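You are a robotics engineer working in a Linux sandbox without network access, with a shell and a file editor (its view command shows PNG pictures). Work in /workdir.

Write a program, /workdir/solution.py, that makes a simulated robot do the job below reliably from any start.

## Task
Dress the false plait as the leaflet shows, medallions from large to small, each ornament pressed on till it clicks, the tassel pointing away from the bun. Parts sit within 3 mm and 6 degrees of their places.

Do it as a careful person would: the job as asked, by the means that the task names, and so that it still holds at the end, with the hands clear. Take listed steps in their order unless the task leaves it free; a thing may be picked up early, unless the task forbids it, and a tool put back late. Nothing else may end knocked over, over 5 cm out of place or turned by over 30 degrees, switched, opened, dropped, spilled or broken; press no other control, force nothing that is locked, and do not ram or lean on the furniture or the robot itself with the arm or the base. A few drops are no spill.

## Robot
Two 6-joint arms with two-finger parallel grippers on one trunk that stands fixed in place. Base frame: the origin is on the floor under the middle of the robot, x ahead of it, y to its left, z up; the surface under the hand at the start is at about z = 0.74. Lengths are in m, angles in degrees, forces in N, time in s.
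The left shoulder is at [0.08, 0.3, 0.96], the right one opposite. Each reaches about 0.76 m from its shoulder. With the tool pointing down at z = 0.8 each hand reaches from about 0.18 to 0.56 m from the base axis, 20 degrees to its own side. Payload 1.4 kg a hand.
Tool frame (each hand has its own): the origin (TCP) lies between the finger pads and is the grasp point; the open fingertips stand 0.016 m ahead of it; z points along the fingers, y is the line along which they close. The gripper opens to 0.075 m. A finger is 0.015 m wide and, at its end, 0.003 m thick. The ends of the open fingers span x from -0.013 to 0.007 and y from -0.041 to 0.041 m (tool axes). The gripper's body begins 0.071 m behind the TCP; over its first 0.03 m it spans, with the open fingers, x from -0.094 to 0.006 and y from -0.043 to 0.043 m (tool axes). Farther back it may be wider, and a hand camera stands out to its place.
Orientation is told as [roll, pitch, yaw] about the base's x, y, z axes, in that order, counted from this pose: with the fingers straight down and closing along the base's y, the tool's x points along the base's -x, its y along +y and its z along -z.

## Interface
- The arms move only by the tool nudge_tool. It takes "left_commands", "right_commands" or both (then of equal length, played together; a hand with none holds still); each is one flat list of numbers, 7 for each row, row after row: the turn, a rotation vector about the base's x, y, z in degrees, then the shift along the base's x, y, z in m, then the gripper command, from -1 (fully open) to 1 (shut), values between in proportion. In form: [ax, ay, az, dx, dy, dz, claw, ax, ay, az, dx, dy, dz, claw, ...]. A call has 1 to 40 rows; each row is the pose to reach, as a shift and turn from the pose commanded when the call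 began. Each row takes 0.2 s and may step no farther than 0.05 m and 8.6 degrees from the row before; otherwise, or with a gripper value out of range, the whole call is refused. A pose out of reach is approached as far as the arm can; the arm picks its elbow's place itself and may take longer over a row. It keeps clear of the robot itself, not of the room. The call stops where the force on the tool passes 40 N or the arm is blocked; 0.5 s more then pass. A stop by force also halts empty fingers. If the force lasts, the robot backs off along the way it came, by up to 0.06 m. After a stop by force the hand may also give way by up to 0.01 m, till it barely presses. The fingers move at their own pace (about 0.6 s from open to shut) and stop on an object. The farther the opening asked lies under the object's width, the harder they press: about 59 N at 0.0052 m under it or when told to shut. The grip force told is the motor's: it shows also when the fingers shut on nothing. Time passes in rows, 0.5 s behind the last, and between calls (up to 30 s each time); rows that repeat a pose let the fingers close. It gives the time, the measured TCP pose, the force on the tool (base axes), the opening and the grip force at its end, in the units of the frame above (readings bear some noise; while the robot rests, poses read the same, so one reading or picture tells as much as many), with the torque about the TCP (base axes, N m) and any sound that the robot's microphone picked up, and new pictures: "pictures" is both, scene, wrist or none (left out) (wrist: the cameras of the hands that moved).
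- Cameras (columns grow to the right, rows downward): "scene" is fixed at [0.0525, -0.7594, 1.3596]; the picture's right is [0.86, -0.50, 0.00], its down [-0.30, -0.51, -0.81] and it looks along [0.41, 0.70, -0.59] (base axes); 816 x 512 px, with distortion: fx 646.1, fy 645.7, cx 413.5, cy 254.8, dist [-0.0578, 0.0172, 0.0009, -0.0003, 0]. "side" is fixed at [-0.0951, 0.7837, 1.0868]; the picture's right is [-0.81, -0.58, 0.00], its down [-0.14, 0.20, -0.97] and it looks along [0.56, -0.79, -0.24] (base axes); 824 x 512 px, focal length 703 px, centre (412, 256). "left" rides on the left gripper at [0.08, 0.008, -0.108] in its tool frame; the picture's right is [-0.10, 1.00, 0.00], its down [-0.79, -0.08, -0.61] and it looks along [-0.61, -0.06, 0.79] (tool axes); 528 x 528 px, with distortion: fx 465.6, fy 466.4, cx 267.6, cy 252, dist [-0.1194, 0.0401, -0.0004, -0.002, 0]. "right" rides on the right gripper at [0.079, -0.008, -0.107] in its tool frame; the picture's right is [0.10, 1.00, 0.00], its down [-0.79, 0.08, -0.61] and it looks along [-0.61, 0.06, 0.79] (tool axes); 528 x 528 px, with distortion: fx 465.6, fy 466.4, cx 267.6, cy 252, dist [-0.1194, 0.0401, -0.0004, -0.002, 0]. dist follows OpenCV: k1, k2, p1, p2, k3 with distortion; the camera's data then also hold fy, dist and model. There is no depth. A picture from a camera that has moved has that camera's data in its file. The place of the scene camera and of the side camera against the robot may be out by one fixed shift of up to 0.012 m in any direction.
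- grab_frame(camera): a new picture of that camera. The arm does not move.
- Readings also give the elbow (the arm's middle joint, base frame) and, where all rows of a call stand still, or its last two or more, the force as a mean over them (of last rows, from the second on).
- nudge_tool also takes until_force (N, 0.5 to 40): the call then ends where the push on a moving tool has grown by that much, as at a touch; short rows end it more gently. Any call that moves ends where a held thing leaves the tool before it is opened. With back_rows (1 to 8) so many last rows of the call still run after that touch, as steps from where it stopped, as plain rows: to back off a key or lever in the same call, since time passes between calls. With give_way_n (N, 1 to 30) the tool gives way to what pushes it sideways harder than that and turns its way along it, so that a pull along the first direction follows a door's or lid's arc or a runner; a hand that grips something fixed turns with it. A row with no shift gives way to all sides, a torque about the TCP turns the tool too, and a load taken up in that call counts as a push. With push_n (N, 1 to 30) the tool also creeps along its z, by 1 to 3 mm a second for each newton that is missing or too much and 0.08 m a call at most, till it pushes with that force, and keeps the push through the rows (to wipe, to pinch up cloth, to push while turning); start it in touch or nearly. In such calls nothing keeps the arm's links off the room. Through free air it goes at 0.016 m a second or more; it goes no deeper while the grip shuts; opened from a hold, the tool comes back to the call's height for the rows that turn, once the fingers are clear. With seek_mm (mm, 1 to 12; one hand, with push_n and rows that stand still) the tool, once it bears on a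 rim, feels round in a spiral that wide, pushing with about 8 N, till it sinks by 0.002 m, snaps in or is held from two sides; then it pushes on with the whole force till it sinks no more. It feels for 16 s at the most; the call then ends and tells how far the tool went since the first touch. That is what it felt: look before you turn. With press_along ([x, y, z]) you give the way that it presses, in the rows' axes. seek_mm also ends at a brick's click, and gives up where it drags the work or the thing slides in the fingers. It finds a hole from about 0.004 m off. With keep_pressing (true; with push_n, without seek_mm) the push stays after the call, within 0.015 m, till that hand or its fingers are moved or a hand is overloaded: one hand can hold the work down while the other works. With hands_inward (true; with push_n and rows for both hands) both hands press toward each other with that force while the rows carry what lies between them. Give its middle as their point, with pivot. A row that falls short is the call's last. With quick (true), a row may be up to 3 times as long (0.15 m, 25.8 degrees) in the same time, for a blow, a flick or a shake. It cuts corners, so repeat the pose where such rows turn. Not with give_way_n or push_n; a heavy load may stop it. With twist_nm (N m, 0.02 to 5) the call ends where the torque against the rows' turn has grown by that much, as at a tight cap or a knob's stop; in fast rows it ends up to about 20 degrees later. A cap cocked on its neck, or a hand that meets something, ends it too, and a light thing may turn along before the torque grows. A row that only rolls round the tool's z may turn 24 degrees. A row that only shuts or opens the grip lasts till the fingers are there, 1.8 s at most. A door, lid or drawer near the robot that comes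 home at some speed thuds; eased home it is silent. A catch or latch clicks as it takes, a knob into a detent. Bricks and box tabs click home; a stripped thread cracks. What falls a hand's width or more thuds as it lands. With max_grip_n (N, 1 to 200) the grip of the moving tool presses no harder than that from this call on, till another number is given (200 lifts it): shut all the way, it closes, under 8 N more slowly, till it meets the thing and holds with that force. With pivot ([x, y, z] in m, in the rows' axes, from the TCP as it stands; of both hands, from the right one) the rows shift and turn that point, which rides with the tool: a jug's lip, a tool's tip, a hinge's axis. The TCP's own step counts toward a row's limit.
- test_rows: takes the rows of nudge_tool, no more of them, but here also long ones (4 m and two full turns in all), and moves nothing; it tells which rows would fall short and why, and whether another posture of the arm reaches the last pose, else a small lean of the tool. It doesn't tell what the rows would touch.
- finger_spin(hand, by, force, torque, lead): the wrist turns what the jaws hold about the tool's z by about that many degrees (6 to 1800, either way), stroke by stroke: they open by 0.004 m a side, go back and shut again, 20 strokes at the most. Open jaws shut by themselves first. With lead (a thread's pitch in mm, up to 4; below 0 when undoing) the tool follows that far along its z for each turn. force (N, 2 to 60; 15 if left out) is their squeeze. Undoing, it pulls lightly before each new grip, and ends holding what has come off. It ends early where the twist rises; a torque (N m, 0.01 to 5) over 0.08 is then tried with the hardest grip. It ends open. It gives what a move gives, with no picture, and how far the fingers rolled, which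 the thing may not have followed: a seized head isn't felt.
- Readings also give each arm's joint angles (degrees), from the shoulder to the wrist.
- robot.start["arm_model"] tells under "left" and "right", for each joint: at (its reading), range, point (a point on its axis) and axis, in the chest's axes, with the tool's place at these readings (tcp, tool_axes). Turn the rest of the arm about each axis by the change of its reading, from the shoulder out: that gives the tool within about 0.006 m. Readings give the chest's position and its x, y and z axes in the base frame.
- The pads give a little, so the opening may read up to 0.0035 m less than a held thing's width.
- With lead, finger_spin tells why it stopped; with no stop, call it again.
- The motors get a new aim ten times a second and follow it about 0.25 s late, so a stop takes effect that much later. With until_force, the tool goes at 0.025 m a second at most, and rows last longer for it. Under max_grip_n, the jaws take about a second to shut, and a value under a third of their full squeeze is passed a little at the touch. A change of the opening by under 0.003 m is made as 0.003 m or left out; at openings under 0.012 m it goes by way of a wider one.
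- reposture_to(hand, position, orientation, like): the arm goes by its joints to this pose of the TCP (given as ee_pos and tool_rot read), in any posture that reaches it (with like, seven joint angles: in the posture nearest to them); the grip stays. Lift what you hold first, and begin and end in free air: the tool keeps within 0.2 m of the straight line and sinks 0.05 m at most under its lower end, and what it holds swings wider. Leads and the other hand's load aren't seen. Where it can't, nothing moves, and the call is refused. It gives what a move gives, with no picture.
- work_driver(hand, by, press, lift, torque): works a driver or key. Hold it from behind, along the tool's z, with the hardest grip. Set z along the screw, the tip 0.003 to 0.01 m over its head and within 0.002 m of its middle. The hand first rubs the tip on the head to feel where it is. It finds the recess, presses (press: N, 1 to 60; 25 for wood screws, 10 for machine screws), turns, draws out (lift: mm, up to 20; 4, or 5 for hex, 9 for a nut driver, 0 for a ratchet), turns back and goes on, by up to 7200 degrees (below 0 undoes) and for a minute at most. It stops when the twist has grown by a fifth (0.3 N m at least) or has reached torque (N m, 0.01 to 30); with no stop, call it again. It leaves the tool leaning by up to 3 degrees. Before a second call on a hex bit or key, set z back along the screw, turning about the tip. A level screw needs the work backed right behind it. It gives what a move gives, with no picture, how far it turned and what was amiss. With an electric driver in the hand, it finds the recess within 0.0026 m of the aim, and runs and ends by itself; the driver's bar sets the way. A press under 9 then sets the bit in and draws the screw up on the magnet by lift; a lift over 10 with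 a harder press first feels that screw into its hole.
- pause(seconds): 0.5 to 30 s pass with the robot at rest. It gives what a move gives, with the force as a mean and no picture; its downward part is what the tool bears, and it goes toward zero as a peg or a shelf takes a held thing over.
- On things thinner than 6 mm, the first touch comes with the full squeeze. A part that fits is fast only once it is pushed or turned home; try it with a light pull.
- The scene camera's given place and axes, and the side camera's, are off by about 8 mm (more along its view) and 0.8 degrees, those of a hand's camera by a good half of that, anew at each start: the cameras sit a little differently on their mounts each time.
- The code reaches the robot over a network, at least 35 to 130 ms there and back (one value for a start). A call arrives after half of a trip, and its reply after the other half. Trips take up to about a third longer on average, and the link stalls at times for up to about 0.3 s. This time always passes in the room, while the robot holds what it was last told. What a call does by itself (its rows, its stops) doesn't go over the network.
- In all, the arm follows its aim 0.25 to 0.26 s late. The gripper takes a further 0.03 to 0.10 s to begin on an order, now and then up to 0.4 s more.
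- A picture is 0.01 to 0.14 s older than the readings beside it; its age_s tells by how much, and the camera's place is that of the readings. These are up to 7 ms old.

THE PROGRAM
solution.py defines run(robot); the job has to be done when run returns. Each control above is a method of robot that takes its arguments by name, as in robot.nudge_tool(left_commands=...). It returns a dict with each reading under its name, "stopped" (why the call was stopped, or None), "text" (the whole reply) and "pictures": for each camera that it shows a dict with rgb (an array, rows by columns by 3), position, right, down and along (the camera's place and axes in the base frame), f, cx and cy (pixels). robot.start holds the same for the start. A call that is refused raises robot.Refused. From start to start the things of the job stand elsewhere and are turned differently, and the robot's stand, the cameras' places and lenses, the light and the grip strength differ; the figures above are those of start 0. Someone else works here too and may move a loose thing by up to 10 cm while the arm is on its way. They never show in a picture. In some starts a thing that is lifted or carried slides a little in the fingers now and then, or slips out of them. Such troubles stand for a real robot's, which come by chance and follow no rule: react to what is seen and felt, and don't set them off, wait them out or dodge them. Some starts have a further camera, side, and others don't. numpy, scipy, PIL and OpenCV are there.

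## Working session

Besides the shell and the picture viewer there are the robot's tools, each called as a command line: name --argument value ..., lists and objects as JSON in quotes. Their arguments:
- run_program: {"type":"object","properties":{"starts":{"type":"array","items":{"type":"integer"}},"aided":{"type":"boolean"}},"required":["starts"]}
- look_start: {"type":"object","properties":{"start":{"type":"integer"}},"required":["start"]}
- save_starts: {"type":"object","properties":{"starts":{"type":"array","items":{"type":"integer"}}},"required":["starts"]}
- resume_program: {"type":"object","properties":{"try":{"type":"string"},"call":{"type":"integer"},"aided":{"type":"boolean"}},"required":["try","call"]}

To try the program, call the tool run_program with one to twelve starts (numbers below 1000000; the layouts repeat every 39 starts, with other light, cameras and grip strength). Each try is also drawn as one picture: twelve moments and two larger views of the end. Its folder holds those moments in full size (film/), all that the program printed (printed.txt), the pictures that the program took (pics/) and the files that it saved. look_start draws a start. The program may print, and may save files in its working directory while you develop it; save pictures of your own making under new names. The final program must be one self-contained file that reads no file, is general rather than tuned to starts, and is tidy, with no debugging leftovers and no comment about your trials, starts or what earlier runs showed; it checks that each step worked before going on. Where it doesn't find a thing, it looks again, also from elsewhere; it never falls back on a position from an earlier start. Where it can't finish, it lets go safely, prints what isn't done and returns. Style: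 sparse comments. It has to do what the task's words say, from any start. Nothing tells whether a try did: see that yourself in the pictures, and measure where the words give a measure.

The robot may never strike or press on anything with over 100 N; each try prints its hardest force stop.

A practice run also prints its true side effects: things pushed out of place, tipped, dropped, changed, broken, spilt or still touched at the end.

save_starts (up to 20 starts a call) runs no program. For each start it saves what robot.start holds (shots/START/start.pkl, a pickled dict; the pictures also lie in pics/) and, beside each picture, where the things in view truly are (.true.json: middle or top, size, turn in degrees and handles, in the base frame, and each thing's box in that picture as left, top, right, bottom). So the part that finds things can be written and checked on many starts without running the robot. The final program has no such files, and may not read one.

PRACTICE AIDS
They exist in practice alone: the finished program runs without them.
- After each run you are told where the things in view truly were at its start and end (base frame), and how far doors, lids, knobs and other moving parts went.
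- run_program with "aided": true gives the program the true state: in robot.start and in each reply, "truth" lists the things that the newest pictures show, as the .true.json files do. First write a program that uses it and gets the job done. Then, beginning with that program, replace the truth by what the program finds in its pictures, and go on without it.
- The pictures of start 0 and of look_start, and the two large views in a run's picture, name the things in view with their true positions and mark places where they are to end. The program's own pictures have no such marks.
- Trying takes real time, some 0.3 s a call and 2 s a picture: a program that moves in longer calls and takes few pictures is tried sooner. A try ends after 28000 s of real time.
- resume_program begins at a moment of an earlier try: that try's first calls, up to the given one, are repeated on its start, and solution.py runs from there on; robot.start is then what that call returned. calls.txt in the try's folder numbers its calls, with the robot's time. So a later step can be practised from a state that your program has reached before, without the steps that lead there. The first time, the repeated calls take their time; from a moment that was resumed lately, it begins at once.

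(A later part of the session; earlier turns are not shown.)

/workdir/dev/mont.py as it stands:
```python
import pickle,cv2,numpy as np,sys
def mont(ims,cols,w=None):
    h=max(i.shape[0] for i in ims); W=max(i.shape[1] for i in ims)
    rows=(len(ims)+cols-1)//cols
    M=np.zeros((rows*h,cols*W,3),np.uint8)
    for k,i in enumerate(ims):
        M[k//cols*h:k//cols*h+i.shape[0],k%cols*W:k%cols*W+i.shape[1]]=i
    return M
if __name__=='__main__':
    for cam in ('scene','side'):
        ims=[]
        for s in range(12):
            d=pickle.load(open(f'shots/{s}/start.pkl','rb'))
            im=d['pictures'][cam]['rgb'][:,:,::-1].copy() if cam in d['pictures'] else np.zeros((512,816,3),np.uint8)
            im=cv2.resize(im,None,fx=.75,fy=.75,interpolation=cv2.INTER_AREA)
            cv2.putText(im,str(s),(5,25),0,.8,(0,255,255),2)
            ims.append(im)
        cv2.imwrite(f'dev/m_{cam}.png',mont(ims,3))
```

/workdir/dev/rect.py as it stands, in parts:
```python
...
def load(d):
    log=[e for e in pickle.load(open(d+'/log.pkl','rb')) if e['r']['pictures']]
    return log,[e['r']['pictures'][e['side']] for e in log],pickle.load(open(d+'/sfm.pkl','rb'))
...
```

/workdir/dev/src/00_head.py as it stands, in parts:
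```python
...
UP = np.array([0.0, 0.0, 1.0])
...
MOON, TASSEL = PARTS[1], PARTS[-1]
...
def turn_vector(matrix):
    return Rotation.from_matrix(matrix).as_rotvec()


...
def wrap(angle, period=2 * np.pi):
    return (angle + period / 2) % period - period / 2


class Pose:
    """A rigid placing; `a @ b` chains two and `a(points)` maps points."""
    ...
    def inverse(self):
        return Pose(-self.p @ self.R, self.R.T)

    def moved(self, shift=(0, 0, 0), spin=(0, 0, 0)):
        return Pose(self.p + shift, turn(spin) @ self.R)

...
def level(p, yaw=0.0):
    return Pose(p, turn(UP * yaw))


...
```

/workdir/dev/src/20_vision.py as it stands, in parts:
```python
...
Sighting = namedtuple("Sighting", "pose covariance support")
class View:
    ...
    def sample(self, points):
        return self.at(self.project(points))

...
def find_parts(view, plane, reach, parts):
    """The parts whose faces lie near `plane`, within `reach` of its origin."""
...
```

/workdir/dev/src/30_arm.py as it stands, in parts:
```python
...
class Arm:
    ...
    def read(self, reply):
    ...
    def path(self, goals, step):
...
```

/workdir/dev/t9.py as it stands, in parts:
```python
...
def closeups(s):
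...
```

View /workdir/dev/a.png

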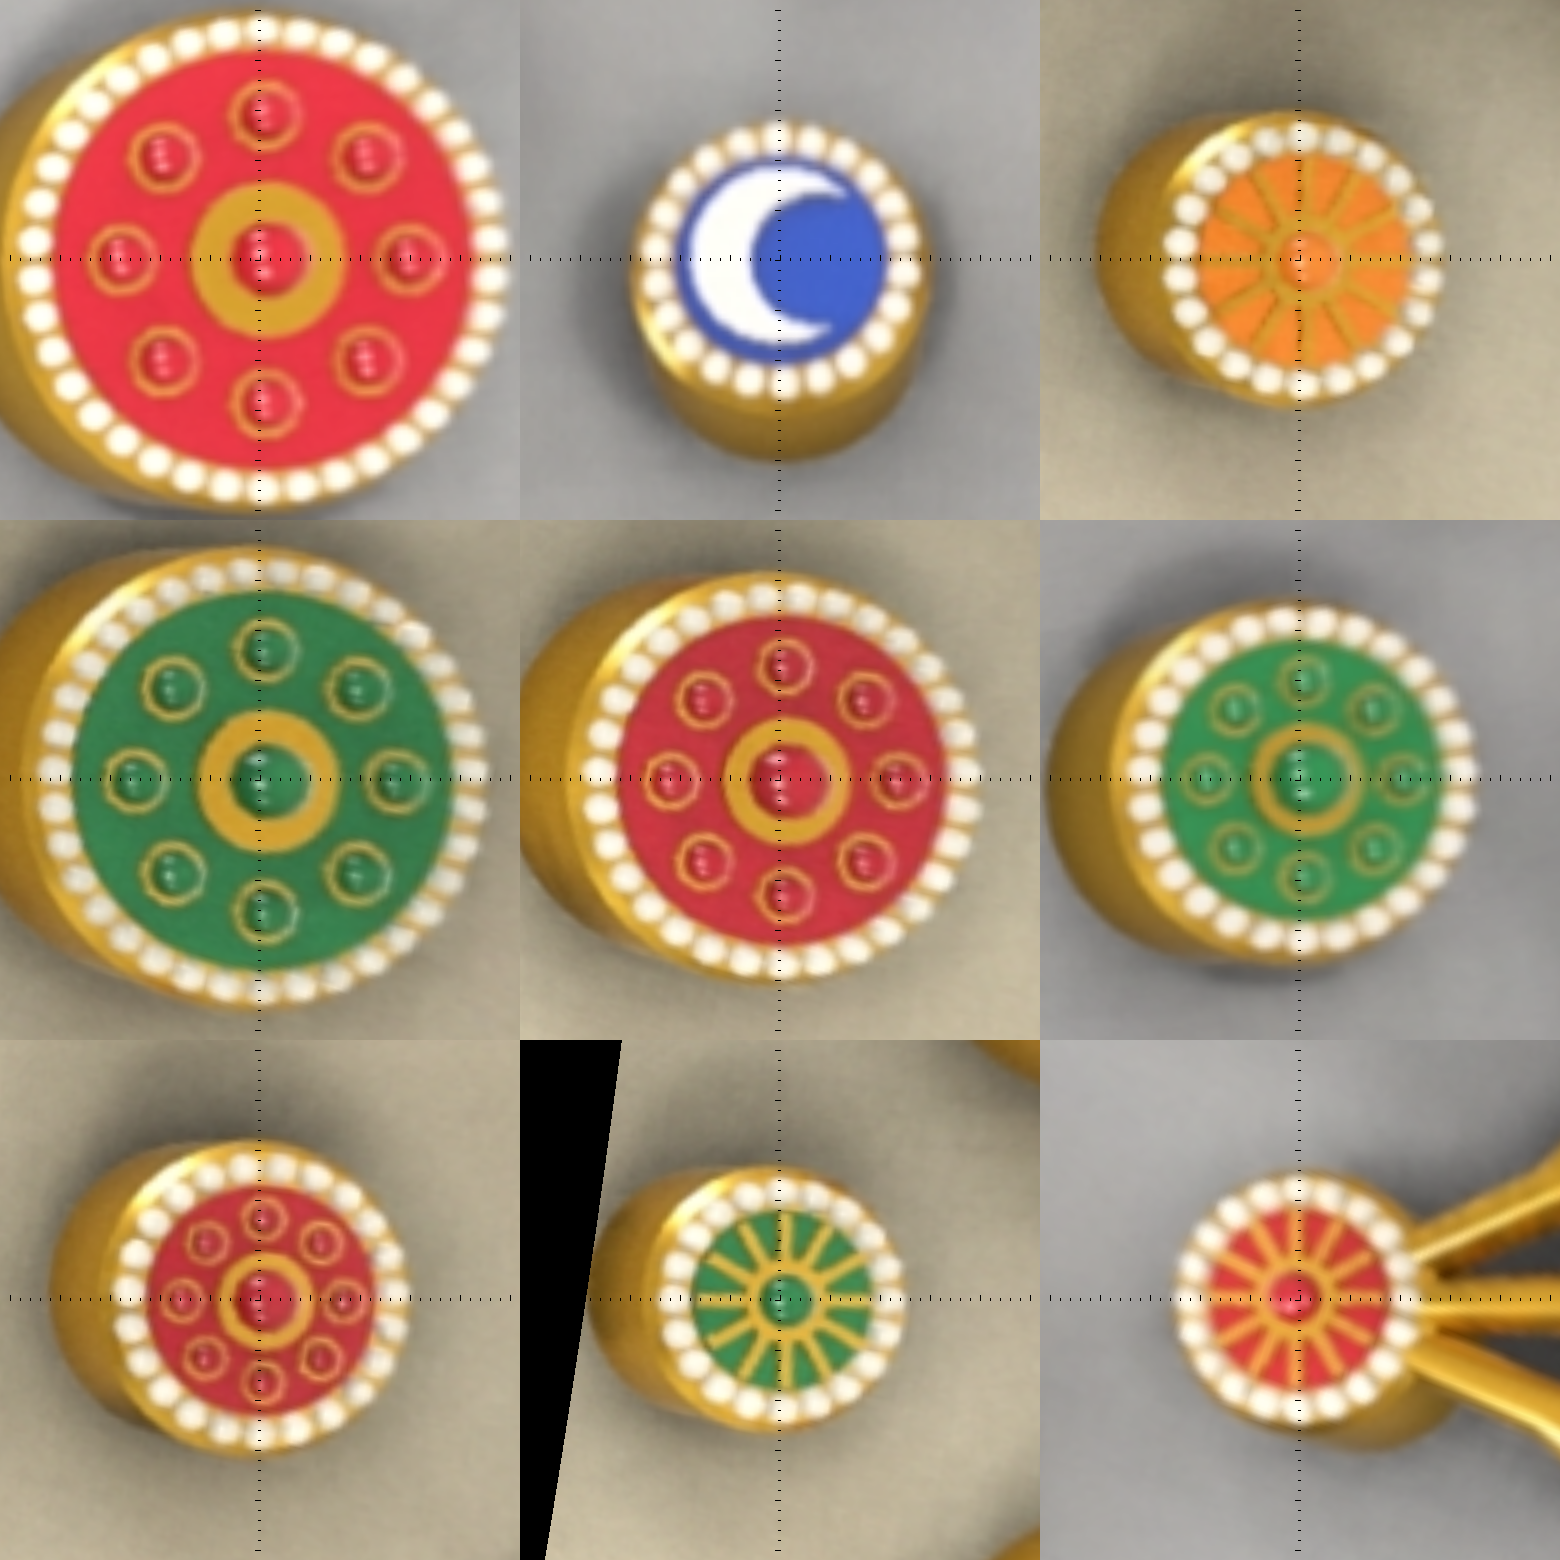

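```bash
cd /workdir && cat > dev/face.py <<'EOF'
G=dict(inset=2.25,pr=1.6,rimz=-.3,en=4.0,enz=.4,gr=.63,gs=.11,gw=.7,gz=.8,cg=.305,cz=1.1,cgem=.2,sw=.65,sz=.9,m1=8.9,m2=6.7,mx=3.9,mz=1.3,m0=0.)
def paint_face(part, spots, slant):
    """Where gold and enamel show on a face, in millimetres, seen along `slant`."""
    radius = 1000 * part.radius
    def sector(height, count):
        z = spots + height * slant
        return np.abs(z) * np.exp(1j * wrap(np.angle(z), 2 * np.pi / count))
    def disc(height, size, centre=0):
        return np.abs(spots + height * slant - centre) < size
    def ball(offset, size, way):
        return np.abs(offset) ** 2 - (offset * way.conj()).real ** 2 / (1 + np.abs(way) ** 2) * ((offset * way.conj()).real<0) < size ** 2
    enamel = disc(G['enz'], radius - G['en'])
    pale = ball(spots * (1 - (radius - G['inset']) / np.abs(spots)), G['pr'], slant) & ~enamel
    gold = ~enamel * (1 - 0.8 * pale)
    if part is MOON:
        return gold, enamel & ~(disc(G['mz'], G['m1'],G['m0']) & ~disc(G['mz'], G['m2'], G['mx']))
    inlay = disc(G['cz'], G['cg'] * radius)
    if part.folds == 8:
        z = spots + G['gz'] * slant
        gem = z - G['gr'] * (radius - G['inset']) * z / sector(G['gz'], 8)
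        inlay |= (np.abs(gem) < G['gs'] * radius + G['gw']) & ~ball(gem, G['gs'] * radius, slant)
    else:
        inlay |= (np.abs(sector(G['sz'], 12).imag) < G['sw']) & enamel
    inlay &= ~ball(spots + G['cz'] * slant, min(3.8, G['cgem'] * radius), slant)
    return gold + inlay, enamel & ~inlay

def match_face(view, guess, part, dbg=None, plan=(3,3,3,3,2,2,2,1.1,1.1,1.1,1.1), search=(0,4)):
    cell = part.radius / 36
    steps = (np.arange(216) - 107.5) * cell / 3
    fine = steps[:, None] + 1j * steps
    spots = fine[1::3, 1::3]
    points = np.stack([spots.real, spots.imag, 0 * spots.real], -1)
    def blur(image, sigma):
        return cv2.GaussianBlur(image.astype(np.float32), (0, 0), sigma)
    def compare(pose, layers, sigma):
        colours = view.sample(pose(points)) @ [[1, 0.5], [-1, 0.5], [0, -1]]
        known = np.isfinite(colours[..., 0]) & (np.abs(spots - 0.0005*slant) < part.radius - 0.0006)
        if known.sum()<1500: return -1,None,None,None,None
        stack = np.where(known[..., None], np.dstack([colours, layers]), 0)
        stack = blur(stack, sigma)
        stack /= stack[..., -1:].clip(1e-3)
        seen, basis = stack[..., :2], stack[..., 2:]
        inks = np.linalg.lstsq(basis[known], seen[known], rcond=None)[0]
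        drawn = basis @ inks
        return 1 - (seen - drawn)[known].var(0).sum() / seen[known].var(0).sum(), seen, drawn, known, inks
    pose = guess
    period = 2*np.pi/(12 if part is TASSEL else part.folds)
    stiffness = np.diag(1 / np.square([.02]*3+[.2,.2,1]))
    for it, sigma in enumerate(plan):
        if it in (0,4,8):
            eye = pose.inverse()(view.camera.p)
            fs = (complex(*eye[:2]) - fine) / eye[2]
            slant = fs[1::3,1::3]
            gold, enamel = (blur(layer, 2)[1::3, 1::3] for layer in paint_face(part, 1000 * fine, fs))
            layers = np.dstack([gold, enamel, enamel*spots.real/part.radius, enamel*spots.imag/part.radius, np.ones_like(gold)])
        if it in search:
            # the template is turned rather than the pose, so that the slant stays right
            def trial(a):
                r = np.exp(-1j*a); g,e = paint_face(part, 1000*spots*r, slant*r)
                return compare(pose, np.dstack([g,e,np.ones_like(g)]), sigma*.6)[0]
            a = max(np.arange(-.5,.5,1/12 if part is MOON else 1/4)*period, key=trial)
            pose = pose @ level([0,0,0],a); guess = guess @ level([0,0,0],a)
            eye = pose.inverse()(view.camera.p)
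            fs = (complex(*eye[:2]) - fine) / eye[2]
            slant = fs[1::3,1::3]
            gold, enamel = (blur(layer, 2)[1::3, 1::3] for layer in paint_face(part, 1000 * fine, fs))
            layers = np.dstack([gold, enamel, enamel*spots.real/part.radius, enamel*spots.imag/part.radius, np.ones_like(gold)])
        score, seen, drawn, known, inks = compare(pose, layers, sigma)
        if score<0: return None
        gx, gy = (g[known] for g in np.gradient((seen + drawn) / 2, cell, axis=(0, 1)))
        s,z=slant[known],spots[known]
        flows = np.stack([1 + 0 * s, 1j + 0 * s, -s, -s * z.imag, s * z.real, 1j * z], -1)
        J = (gx[..., None] * flows.real[:, None] + gy[..., None] * flows.imag[:, None]).reshape(-1, 6)
        J = J @ np.kron(np.eye(2), pose.R.T)
        miss = (seen - drawn)[known].ravel()
        weight = 1/(30*(miss.var()+miss**2/4))
        drift = np.r_[pose.p - guess.p, turn_vector(pose.R @ guess.R.T)]
        covariance = np.linalg.inv(J.T * weight @ J + stiffness)
        step = -covariance @ (J.T @ (weight * miss) + stiffness @ drift)
        pose = pose.moved(step[:3], step[3:])
    if dbg is not None: dbg.update(seen=seen,drawn=drawn,known=known,inks=inks,step=step)
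    return Sighting(pose, covariance, score)
EOF
cat > dev/t10.py <<'EOF'
import sys;sys.path.insert(0,'dev')
from t9 import *
exec(open('dev/face.py').read())
if __name__=='__main__':
  ims=[];t0=time.time();R=[]
  for s in (0,5,7,14):
    for k,c in enumerate(closeups(s)):
        part=c['part']; g=c['at']
        if not c['held']:
            sg=find_parts(c['view'],level(g.p),.06,[part]).get(part)
            if sg: g=level(sg.pose.p,sg.pose.yaw)
        d={}; r=match_face(c['view'],g,part,d)
        R.append((s,k,r and vars(r.pose),r and r.support))
        if r is None: print(s,part.name,'none');continue
        up=c['at'].R[:,2] if c['held'] else UP
        if s in (0,7): print(s,part.name[:6],c['held'],'%.2f'%r.support,(r.pose.p-g.p)*1e3,np.degrees(np.cross(up,r.pose.R[:,2]))[:2],'yaw %.1f'%np.degrees(wrap(r.pose.yaw-c['true'].yaw,2*np.pi/part.folds)),np.sqrt(np.diag(r.covariance))*[1e3,1e3,1e3,57,57,57])
        if s==0 and k%5==3:
            f=lambda a:cv2.resize((np.dstack([128-a[...,1]*.67,128-a[...,0]/2+a[...,1]/3,128+a[...,0]/2+a[...,1]/3])*d['known'][...,None]).clip(0,255).astype(np.uint8),None,fx=2.4,fy=2.4)
            ims.append(np.vstack([f(d['seen']),f(d['drawn'])]))
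  pickle.dump(R,open('dev/t10.pkl','wb'))
  cv2.imwrite('dev/a.png',mont(ims,9));print(time.time()-t0)
EOF
python3 dev/t10.py
```

```text
0 first  False 0.96 [ 0.74 -0.03 -0.95] [ 0.38 -2.32] yaw 3.8 [0.37 0.04 0.41 0.31 0.31 0.25]
0 first  False 0.93 [ 0.71 -0.47 -0.77] [-0.41  0.91] yaw 3.8 [0.43 0.27 0.37 0.26 0.26 0.33]
0 first  False 0.94 [ 2.62 -0.78 -0.3 ] [-0.1  -0.59] yaw 2.6 [0.44 0.05 0.36 0.26 0.26 0.29]
0 first  True 0.86 [ 6.96 -0.22 -0.8 ] [ 0.18 -0.48] yaw 2.8 [0.79 0.09 0.39 0.3  0.3  0.43]
0 first  True 0.88 [ 7.36 -0.26 -0.05] [ 0.07 -0.45] yaw 2.6 [0.79 0.08 0.29 0.26 0.28 0.41]
0 second False 0.95 [-0.13  0.03 -0.02] [-0.1  -1.12] yaw 2.7 [0.38 0.05 0.44 0.33 0.34 0.35]
0 second False 0.93 [-0.16  0.12  0.01] [-0.21  0.05] yaw 1.9 [0.42 0.27 0.36 0.26 0.26 0.46]
0 second False 0.94 [ 0.82 -0.89  0.28] [-0.14 -0.22] yaw 1.5 [0.45 0.05 0.37 0.27 0.28 0.42]
0 second True 0.75 [ 7.04 -0.27 -1.07] [ 0.62 -0.3 ] yaw 2.0 [1.11 0.1  0.58 0.43 0.44 0.59]
0 second True 0.74 [ 6.83 -0.28 -0.04] [ 0.27 -0.02] yaw 1.4 [1.18 0.1  0.43 0.38 0.41 0.58]
0 fourth False 0.92 [-0.81  0.08  1.25] [ 0.31 -0.29] yaw 1.3 [0.51 0.06 0.84 0.74 0.75 0.49]
0 fourth False 0.91 [-1.18  0.98  1.01] [0.45 0.74] yaw 1.6 [0.54 0.46 0.6  0.39 0.39 0.54]
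0 fourth False 0.91 [-1.08  0.12  0.92] [0.34 0.35] yaw 1.5 [0.55 0.06 0.64 0.55 0.54 0.49]
0 fourth True 0.72 [ 7.22 -0.56 -3.36] [0.76 0.6 ] yaw 1.5 [1.08 0.1  0.86 0.65 0.64 0.53]
0 fourth True 0.69 [ 7.35 -0.6  -2.24] [0.67 0.5 ] yaw 1.2 [1.22 0.09 0.74 0.64 0.67 0.58]
0 fifth  False 0.88 [ 1.12 -0.06 -1.9 ] [0.14 0.3 ] yaw 1.1 [0.66 0.05 1.   0.68 0.65 0.29]
0 fifth  False 0.83 [ 2.8  -1.67 -2.82] [0.17 0.81] yaw 1.0 [0.84 0.5  0.8  0.44 0.44 0.34]
0 fifth  False 0.85 [ 2.08 -0.13 -2.24] [0.25 0.37] yaw 0.9 [0.82 0.06 0.79 0.48 0.47 0.32]
0 fifth  True 0.75 [ 5.72 -0.5  -2.62] [0.38 1.06] yaw 1.1 [1.24 0.09 0.79 0.45 0.46 0.42]
0 fifth  True 0.76 [ 6.1  -0.53 -1.9 ] [0.28 1.17] yaw 0.9 [1.31 0.09 0.61 0.39 0.45 0.45]
0 sun False 0.96 [-0.89  0.07  1.61] [0.26 0.24] yaw 0.9 [0.38 0.04 0.61 0.53 0.53 0.39]
0 sun False 0.95 [-0.86  0.57  1.09] [-0.26  0.56] yaw 0.8 [0.43 0.28 0.5  0.39 0.38 0.5 ]
0 sun False 0.95 [-1.12  0.13  1.32] [0.   0.24] yaw 0.7 [0.45 0.05 0.51 0.42 0.42 0.44]
0 sun True 0.89 [ 3.62 -0.3  -0.82] [0.25 0.02] yaw 1.0 [0.75 0.07 0.59 0.45 0.46 0.46]
0 sun True 0.85 [ 4.32 -0.35 -0.77] [0.43 0.1 ] yaw 0.9 [0.94 0.08 0.57 0.45 0.5  0.48]
0 head j False 0.97 [-0.45  0.01  0.61] [-2.36  1.82] yaw -0.6 [0.27 0.04 0.38 0.27 0.27 0.33]
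0 head j False 0.94 [-0.37  0.13  0.12] [-0.25 -0.09] yaw -0.8 [0.39 0.17 0.37 0.25 0.26 0.45]
0 head j False 0.96 [-0.4  -0.03  0.44] [0.01 0.34] yaw -0.4 [0.29 0.04 0.31 0.24 0.24 0.36]
0 head j True 0.88 [ 8.3   0.44 -1.93] [-0.23 -0.75] yaw -0.4 [0.86 0.1  0.61 0.46 0.48 0.6 ]
0 head j True 0.78 [ 9.38  0.44 -1.42] [-0.11 -1.06] yaw -0.6 [1.32 0.13 0.72 0.58 0.65 0.76]
0 moon False 0.96 [-0.92 -0.11  1.04] [-0.48  0.37] yaw -2.7 [0.48 0.08 0.82 0.68 0.68 0.64]
0 moon False 0.96 [-1.98  0.85  2.2 ] [-0.21  0.35] yaw -2.2 [0.46 0.21 0.61 0.5  0.52 0.68]
0 moon False 0.97 [-1.78 -0.19  2.16] [0.15 0.53] yaw -3.1 [0.38 0.05 0.56 0.52 0.53 0.72]
0 moon True 0.07 [ 23.69  16.4  -18.37] [-20.49  21.68] yaw -113.1 [8.   1.16 8.16 3.35 2.32 1.8 ]
0 moon True 0.14 [ 30.98  13.73 -17.51] [-22.43  14.49] yaw 39.1 [7.74 0.95 6.02 2.84 2.36 1.47]
0 third  False 0.91 [ 0.66  0.1  -0.98] [-0.08  0.24] yaw -0.5 [0.59 0.08 0.75 0.5  0.5  0.38]
0 third  False 0.88 [ 0.4  -0.18 -0.44] [0.01 0.37] yaw -0.6 [0.63 0.28 0.6  0.4  0.4  0.41]
0 third  False 0.91 [ 0.17  0.   -0.31] [0.05 0.49] yaw -0.9 [0.53 0.05 0.54 0.4  0.41 0.37]
0 third  True 0.80 [ 8.7   0.45 -2.26] [-0.03  0.55] yaw -0.9 [0.94 0.08 0.64 0.44 0.46 0.46]
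0 third  True 0.79 [ 8.28  0.38 -0.88] [0.23 0.73] yaw -1.0 [0.95 0.07 0.49 0.41 0.43 0.47]
0 tassel False 0.94 [-0.43 -1.01  1.81] [-1.17  0.2 ] yaw -0.7 [0.24 0.51 0.93 0.7  0.71 0.37]
0 tassel False 0.93 [-0.78 -0.61  1.03] [-0.42  0.14] yaw -0.6 [0.47 0.38 0.72 0.54 0.54 0.37]
0 tassel False 0.91 [-0.28 -0.85  1.26] [-1.15 -0.13] yaw -0.7 [0.19 0.56 0.83 0.68 0.68 0.38]
0 tassel True 0.89 [-0.55 -0.19 -1.96] [-0.17  0.1 ] yaw -0.6 [0.25 0.64 0.75 0.61 0.6  0.4 ]
0 tassel True 0.91 [-0.46  0.18 -2.05] [-0.29 -0.05] yaw -0.9 [0.25 0.68 0.59 0.57 0.53 0.43]
7 first  False 0.95 [ 1.22 -0.05 -1.33] [ 2.25 -3.51] yaw -0.3 [0.42 0.03 0.42 0.31 0.32 0.29]
7 first  False 0.92 [ 0.56 -0.88 -0.59] [-0.03 -0.65] yaw -0.1 [0.46 0.27 0.35 0.25 0.25 0.37]
7 first  False 0.93 [ 0.99 -0.09 -1.11] [ 0.03 -0.19] yaw -0.3 [0.48 0.05 0.37 0.27 0.27 0.33]
7 first  True 0.86 [ 3.55 -0.35 -1.13] [0.18 0.42] yaw -0.1 [0.85 0.07 0.39 0.27 0.29 0.45]
7 first  True 0.86 [ 3.5  -0.32 -0.6 ] [0.1  0.44] yaw 0.1 [0.9  0.07 0.28 0.25 0.29 0.47]
7 second False 0.96 [-0.6   0.11  1.03] [-0.05  0.01] yaw -0.2 [0.3  0.05 0.38 0.33 0.38 0.37]
7 second False 0.93 [ 0.69 -2.89  1.28] [-0.2  -0.17] yaw -0.6 [0.49 0.3  0.35 0.25 0.26 0.54]
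7 second False 0.94 [-0.22  0.03 -0.08] [0.07 0.44] yaw -0.6 [0.45 0.05 0.34 0.25 0.26 0.45]
7 second True 0.80 [ 5.56 -0.46 -2.62] [0.26 0.47] yaw -0.1 [1.26 0.12 0.61 0.41 0.45 0.69]
7 second True 0.69 [ 5.91 -0.43 -1.85] [0.07 0.18] yaw -0.6 [1.48 0.11 0.5  0.41 0.5  0.7 ]
7 fourth False 0.93 [-0.78  0.13  1.33] [-0.26  0.55] yaw -1.0 [0.45 0.07 0.74 0.67 0.67 0.49]
7 fourth False 0.91 [-0.52  0.3   0.31] [0.36 0.38] yaw -0.2 [0.55 0.31 0.55 0.42 0.42 0.55]
7 fourth False 0.92 [-1.02  0.06  0.96] [-0.02  0.82] yaw 0.2 [0.55 0.05 0.59 0.49 0.48 0.54]
7 fourth True 0.82 [ 6.76 -0.42 -2.2 ] [0.81 0.7 ] yaw 0.3 [1.01 0.07 0.7  0.54 0.56 0.58]
7 fourth True 0.71 [ 7.96 -0.44 -1.87] [0.69 0.85] yaw 0.4 [1.38 0.09 0.72 0.61 0.65 0.66]
7 fifth  False 0.85 [ 1.16 -0.14 -1.73] [-0.02  0.63] yaw 0.4 [0.72 0.09 1.04 0.72 0.69 0.32]
7 fifth  False 0.73 [ 2.22 -2.12 -2.49] [0.3  0.16] yaw 0.6 [1.09 0.98 1.   0.53 0.56 0.48]
7 fifth  False 0.82 [ 2.19 -0.01 -2.3 ] [0.35 0.59] yaw 1.7 [0.9  0.04 0.81 0.52 0.51 0.36]
7 fifth  True 0.68 [ 6.38 -0.49 -2.76] [0.53 1.21] yaw 1.2 [1.49 0.08 0.86 0.5  0.52 0.52]
7 fifth  True 0.69 [ 6.46 -0.48 -1.81] [0.53 1.52] yaw 1.2 [1.53 0.08 0.64 0.44 0.49 0.54]
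7 sun False 0.95 [-1.23  0.17  2.43] [0.08 1.28] yaw 1.1 [0.39 0.06 0.67 0.63 0.62 0.52]
7 sun False 0.94 [-0.42  0.24  0.51] [-0.59  0.29] yaw 0.3 [0.47 0.28 0.48 0.4  0.4  0.64]
7 sun False 0.94 [-0.79  0.11  0.85] [0.61 0.64] yaw 0.1 [0.5  0.04 0.54 0.45 0.44 0.59]
7 sun True 0.91 [ 4.24 -0.38 -1.41] [ 0.8 -0.1] yaw 1.4 [0.72 0.06 0.52 0.41 0.44 0.59]
7 sun True 0.85 [ 4.67 -0.38 -1.06] [1.18 0.26] yaw 2.1 [1.03 0.07 0.56 0.47 0.52 0.54]
7 head j False 0.96 [-0.64 -0.07  0.57] [1.76 0.42] yaw -0.4 [0.32 0.06 0.38 0.27 0.28 0.36]
7 head j False 0.93 [ 0.06 -1.31  0.36] [-0.06 -0.14] yaw -0.3 [0.43 0.18 0.34 0.24 0.24 0.46]
7 head j False 0.95 [-0.93 -1.35  0.86] [ 0.3  -0.17] yaw -0.5 [0.36 0.06 0.31 0.24 0.25 0.42]
7 head j True 0.76 [ 6.72  0.54 -2.13] [-0.15 -1.36] yaw -1.3 [1.18 0.19 0.65 0.47 0.51 0.69]
7 head j True 0.74 [ 7.14  0.57 -1.31] [-0.23 -1.12] yaw -1.2 [1.28 0.18 0.5  0.43 0.51 0.71]
7 moon False 0.93 [-0.96  0.08  0.73] [0.08 0.79] yaw -6.1 [0.62 0.05 0.86 0.68 0.66 0.63]
7 moon False 0.93 [-0.42  0.18  0.18] [-0.8   0.43] yaw -8.2 [0.6  0.23 0.62 0.5  0.52 0.67]
7 moon False 0.93 [-1.82 -0.19  1.32] [-0.48  1.61] yaw -6.3 [0.54 0.09 0.62 0.54 0.53 0.63]
7 moon True 0.91 [ 4.19  0.79 -2.31] [-1.43  1.01] yaw 2.0 [0.73 0.1  0.58 0.52 0.52 0.66]
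7 moon True 0.87 [ 5.31  0.89 -2.23] [-1.04  0.78] yaw 4.6 [0.94 0.13 0.57 0.56 0.59 0.66]
7 third  False 0.91 [ 1.05  0.06 -1.28] [-0.05  0.18] yaw -2.3 [0.57 0.05 0.63 0.43 0.43 0.35]
7 third  False 0.87 [ 3.06 -3.59  0.26] [-0.47 -0.24] yaw -2.5 [0.67 0.29 0.48 0.33 0.34 0.43]
7 third  False 0.86 [ 1.52 -1.58 -0.39] [-0.26  0.61] yaw -2.6 [0.66 0.08 0.52 0.38 0.38 0.4 ]
7 third  True 0.72 [ 5.87  0.56 -2.32] [0.71 0.9 ] yaw -2.4 [1.15 0.14 0.59 0.41 0.42 0.53]
7 third  True 0.74 [ 5.26  0.52 -1.23] [1.19 1.33] yaw -1.6 [1.14 0.13 0.4  0.34 0.38 0.55]
7 tassel False 0.91 [-0.27 -0.69  1.08] [-1.13  1.51] yaw 27.8 [0.23 0.54 0.92 0.74 0.74 0.37]
7 tassel False 0.89 [-0.95 -0.69  0.99] [-0.51  1.02] yaw -1.6 [0.6  0.49 0.71 0.51 0.49 0.42]
7 tassel False 0.87 [-0.19 -0.63  0.62] [-1.16  0.9 ] yaw -1.6 [0.22 0.67 0.79 0.61 0.61 0.4 ]
7 tassel True 0.83 [-1.48 -1.57 -1.78] [-1.02  1.41] yaw -0.7 [0.31 0.81 0.7  0.5  0.48 0.41]
7 tassel True 0.29 [ 3.54  8.85 -5.99] [-2.64 -6.56] yaw -23.8 [1.24 3.12 2.06 1.62 1.67 1.33]
20.263545513153076
```

View /workdir/dev/a.png

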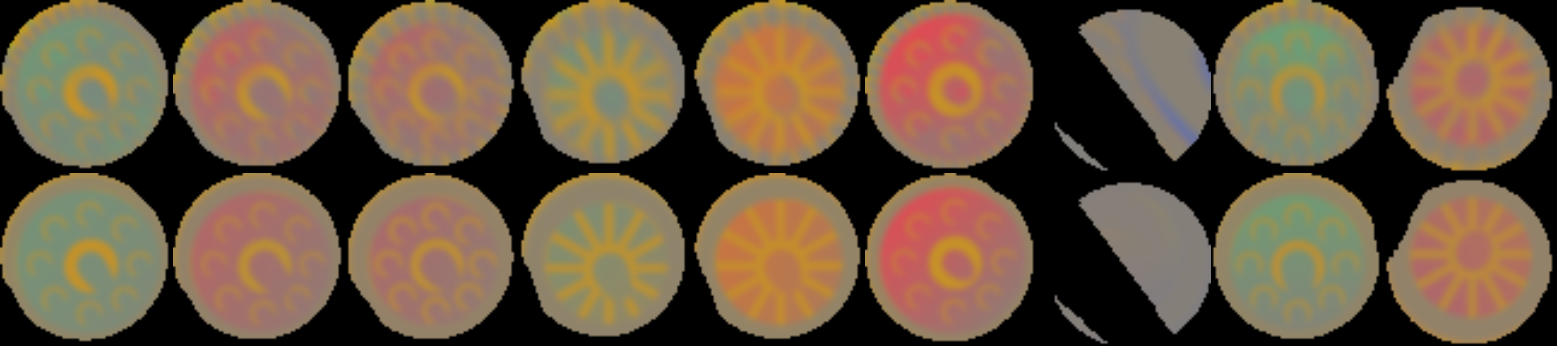

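```bash
cd /workdir && sed -i "s/~disc(G\['mz'\], G\['m2'\], G\['mx'\])/~disc(G['mz2'], G['m2'], G['mx'])/; s/m0=0\.)/m0=0.,mz2=1.8,pg=.8,se=4.0,gbz=0.,cbz=0.,cmax=3.8,gs0=0.)/; s/(1 - 0.8 \* pale)/(1 - G['pg'] * pale)/; s/< G\['sw'\]) & enamel/< G['sw']) \& disc(G['sz'], radius - G['se'])/; s/~ball(gem, G\['gs'\] \* radius, slant)/~ball(gem+G['gbz']*slant, G['gs'] * radius+G['gs0'], slant)/; s/ball(spots + G\['cz'\] \* slant, min(3.8,/ball(spots + (G['cz']+G['cbz']) * slant, min(G['cmax'],/; s/return gold + inlay,/return np.maximum(gold, inlay),/; s/inks=inks,step=step)/inks=inks,step=step,post=(miss+J@step).var()\/miss.var()*(1-score))/" dev/face.py && cat > dev/t11.py <<'EOF'
import sys;sys.path.insert(0,'dev')
from t9 import *
exec(open('dev/face.py').read())
C={s:closeups(s) for s in (0,5,7,14)}
D=[[C[s][k],Pose(**p)] for s,k,p,sc in pickle.load(open('dev/t10.pkl','rb')) if p and sc>.6 and k%5 in (0,1,3)]
def cost(sel,upd=False):
    t=0
    for e in D:
        if not sel(e[0]['part']): continue
        d={}; r=match_face(e[0]['view'],e[1],e[0]['part'],d,plan=(1.,1.,1.) if upd else (1.,),search=())
        t+=np.log(d['post'])
        if upd: e[1]=r.pose
    return t
al=lambda p:True; gem=lambda p:p.folds==8; sp=lambda p:p.folds==12 or p is TASSEL; mo=lambda p:p is MOON; nm=lambda p:p is not MOON
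P=dict(pr=(.1,al),pg=(.05,al),en=(.1,al),enz=(.15,al),gr=(.006,gem),gs0=(.15,gem),gw=(.1,gem),gz=(.15,gem),gbz=(.25,gem),cg=(.008,nm),cz=(.15,nm),cbz=(.25,nm),cgem=(.01,nm),cmax=(.15,gem),sw=(.06,sp),sz=(.15,sp),se=(.2,sp),m1=(.1,mo),m2=(.15,mo),mx=(.15,mo),mz=(.15,mo),mz2=(.15,mo),m0=(.1,mo))
for rnd in range(4):
    print(cost(al,True)/len(D),flush=True)
    for k,(h,sel) in P.items():
        v=G[k]; c=[]
        for d in (-h,0,h): G[k]=v+d; c.append(cost(sel))
        cur=c[0]-2*c[1]+c[2]
        G[k]=v+h*float(np.clip((c[0]-c[2])/2/cur if cur>0 else np.sign(c[0]-c[2])*2,-2.5,2.5))
    print({k:round(v,3) for k,v in G.items()},flush=True)
pickle.dump(G,open('dev/G.pkl','wb'))
EOF
time python3 dev/t11.py
```

```text
-2.410574390858556
{'inset': 2.25, 'pr': 1.49, 'rimz': -0.3, 'en': 3.874, 'enz': 0.391, 'gr': 0.628, 'gs': 0.11, 'gw': 0.603, 'gz': 0.884, 'cg': 0.315, 'cz': 0.859, 'cgem': 0.196, 'sw': 0.8, 'sz': 0.689, 'm1': 9.15, 'm2': 6.639, 'mx': 3.906, 'mz': 1.448, 'm0': 0.127, 'mz2': 1.497, 'pg': 0.83, 'se': 3.959, 'gbz': 0.026, 'cbz': -0.135, 'cmax': 3.555, 'gs0': 0.016}
-2.568611446397533
{'inset': 2.25, 'pr': 1.506, 'rimz': -0.3, 'en': 3.841, 'enz': 0.338, 'gr': 0.63, 'gs': 0.11, 'gw': 0.591, 'gz': 0.662, 'cg': 0.317, 'cz': 0.84, 'cgem': 0.191, 'sw': 0.786, 'sz': 0.629, 'm1': 9.153, 'm2': 6.67, 'mx': 3.925, 'mz': 1.359, 'm0': 0.099, 'mz2': 1.459, 'pg': 0.813, 'se': 3.919, 'gbz': 0.016, 'cbz': -0.146, 'cmax': 3.545, 'gs0': -0.108}
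-2.615829066595389
{'inset': 2.25, 'pr': 1.51, 'rimz': -0.3, 'en': 3.847, 'enz': 0.288, 'gr': 0.631, 'gs': 0.11, 'gw': 0.574, 'gz': 0.596, 'cg': 0.318, 'cz': 0.805, 'cgem': 0.191, 'sw': 0.774, 'sz': 0.591, 'm1': 9.194, 'm2': 6.688, 'mx': 3.939, 'mz': 1.268, 'm0': 0.096, 'mz2': 1.4, 'pg': 0.805, 'se': 3.914, 'gbz': 0.009, 'cbz': -0.139, 'cmax': 3.526, 'gs0': -0.162}
-2.627932930114598
{'inset': 2.25, 'pr': 1.51, 'rimz': -0.3, 'en': 3.858, 'enz': 0.246, 'gr': 0.631, 'gs': 0.11, 'gw': 0.567, 'gz': 0.551, 'cg': 0.319, 'cz': 0.77, 'cgem': 0.191, 'sw': 0.77, 'sz': 0.551, 'm1': 9.206, 'm2': 6.695, 'mx': 3.95, 'mz': 1.211, 'm0': 0.093, 'mz2': 1.363, 'pg': 0.797, 'se': 3.922, 'gbz': 0.009, 'cbz': -0.135, 'cmax': 3.517, 'gs0': -0.188}
real	2m2.714s
user	2m2.066s
sys	0m0.796s
```

```bash
cd /workdir && ls && ls dev dev/src dev/exp runs | head -120 && cat dev/build.sh
```

```text
dev
pics
runs
shots
solution.py
start0
dev:
G.pkl
a.png
an1.py
an2.py
an3.py
b.png
base0.py
base1.py
build.sh
cal.py
cams.pkl
exp
face.py
fing.py
kin.py
kin0.py
level.py
m_scene.png
m_side.png
mont.py
moves.pkl
padmodel.py
pics.py
rect.py
sfm.py
src
t1.pkl
t1.py
t10.pkl
t10.py
t11.py
t2.py
t3.py
t4.py
t5.py
t6.py
t7.py
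t8.py
t9.py
tab.py
vis0.py
z1.py

dev/exp:
e0.py
e1.py
e2.py
e3.py
e4.py
logger.py

dev/src:
00_head.py
10_kin.py
20_vision.py
30_arm.py

runs:
002_start1
004_start0
005_start0
005_start2
006_start2
007_start13
007_start2
007_start34
008_start0
009_start0
010_start0
010_start14
010_start5
010_start7
011_start0
012_start0
#!/bin/bash
# build.sh            -> final solution
# build.sh log        -> solution + logger
# build.sh e1 ...     -> library (00-39) + experiment + logger
cd /workdir
if [ -z "$1" ]; then cat dev/src/*.py > solution.py
elif [ "$1" = log ]; then cat dev/src/*.py dev/exp/logger.py $2 > solution.py
else cat dev/src/[0-3]*.py $(for e in "$@"; do echo dev/exp/$e.py; done) dev/exp/logger.py > solution.py; fi
python3 -c "import ast;ast.parse(open('solution.py').read())"; wc -l solution.py
```

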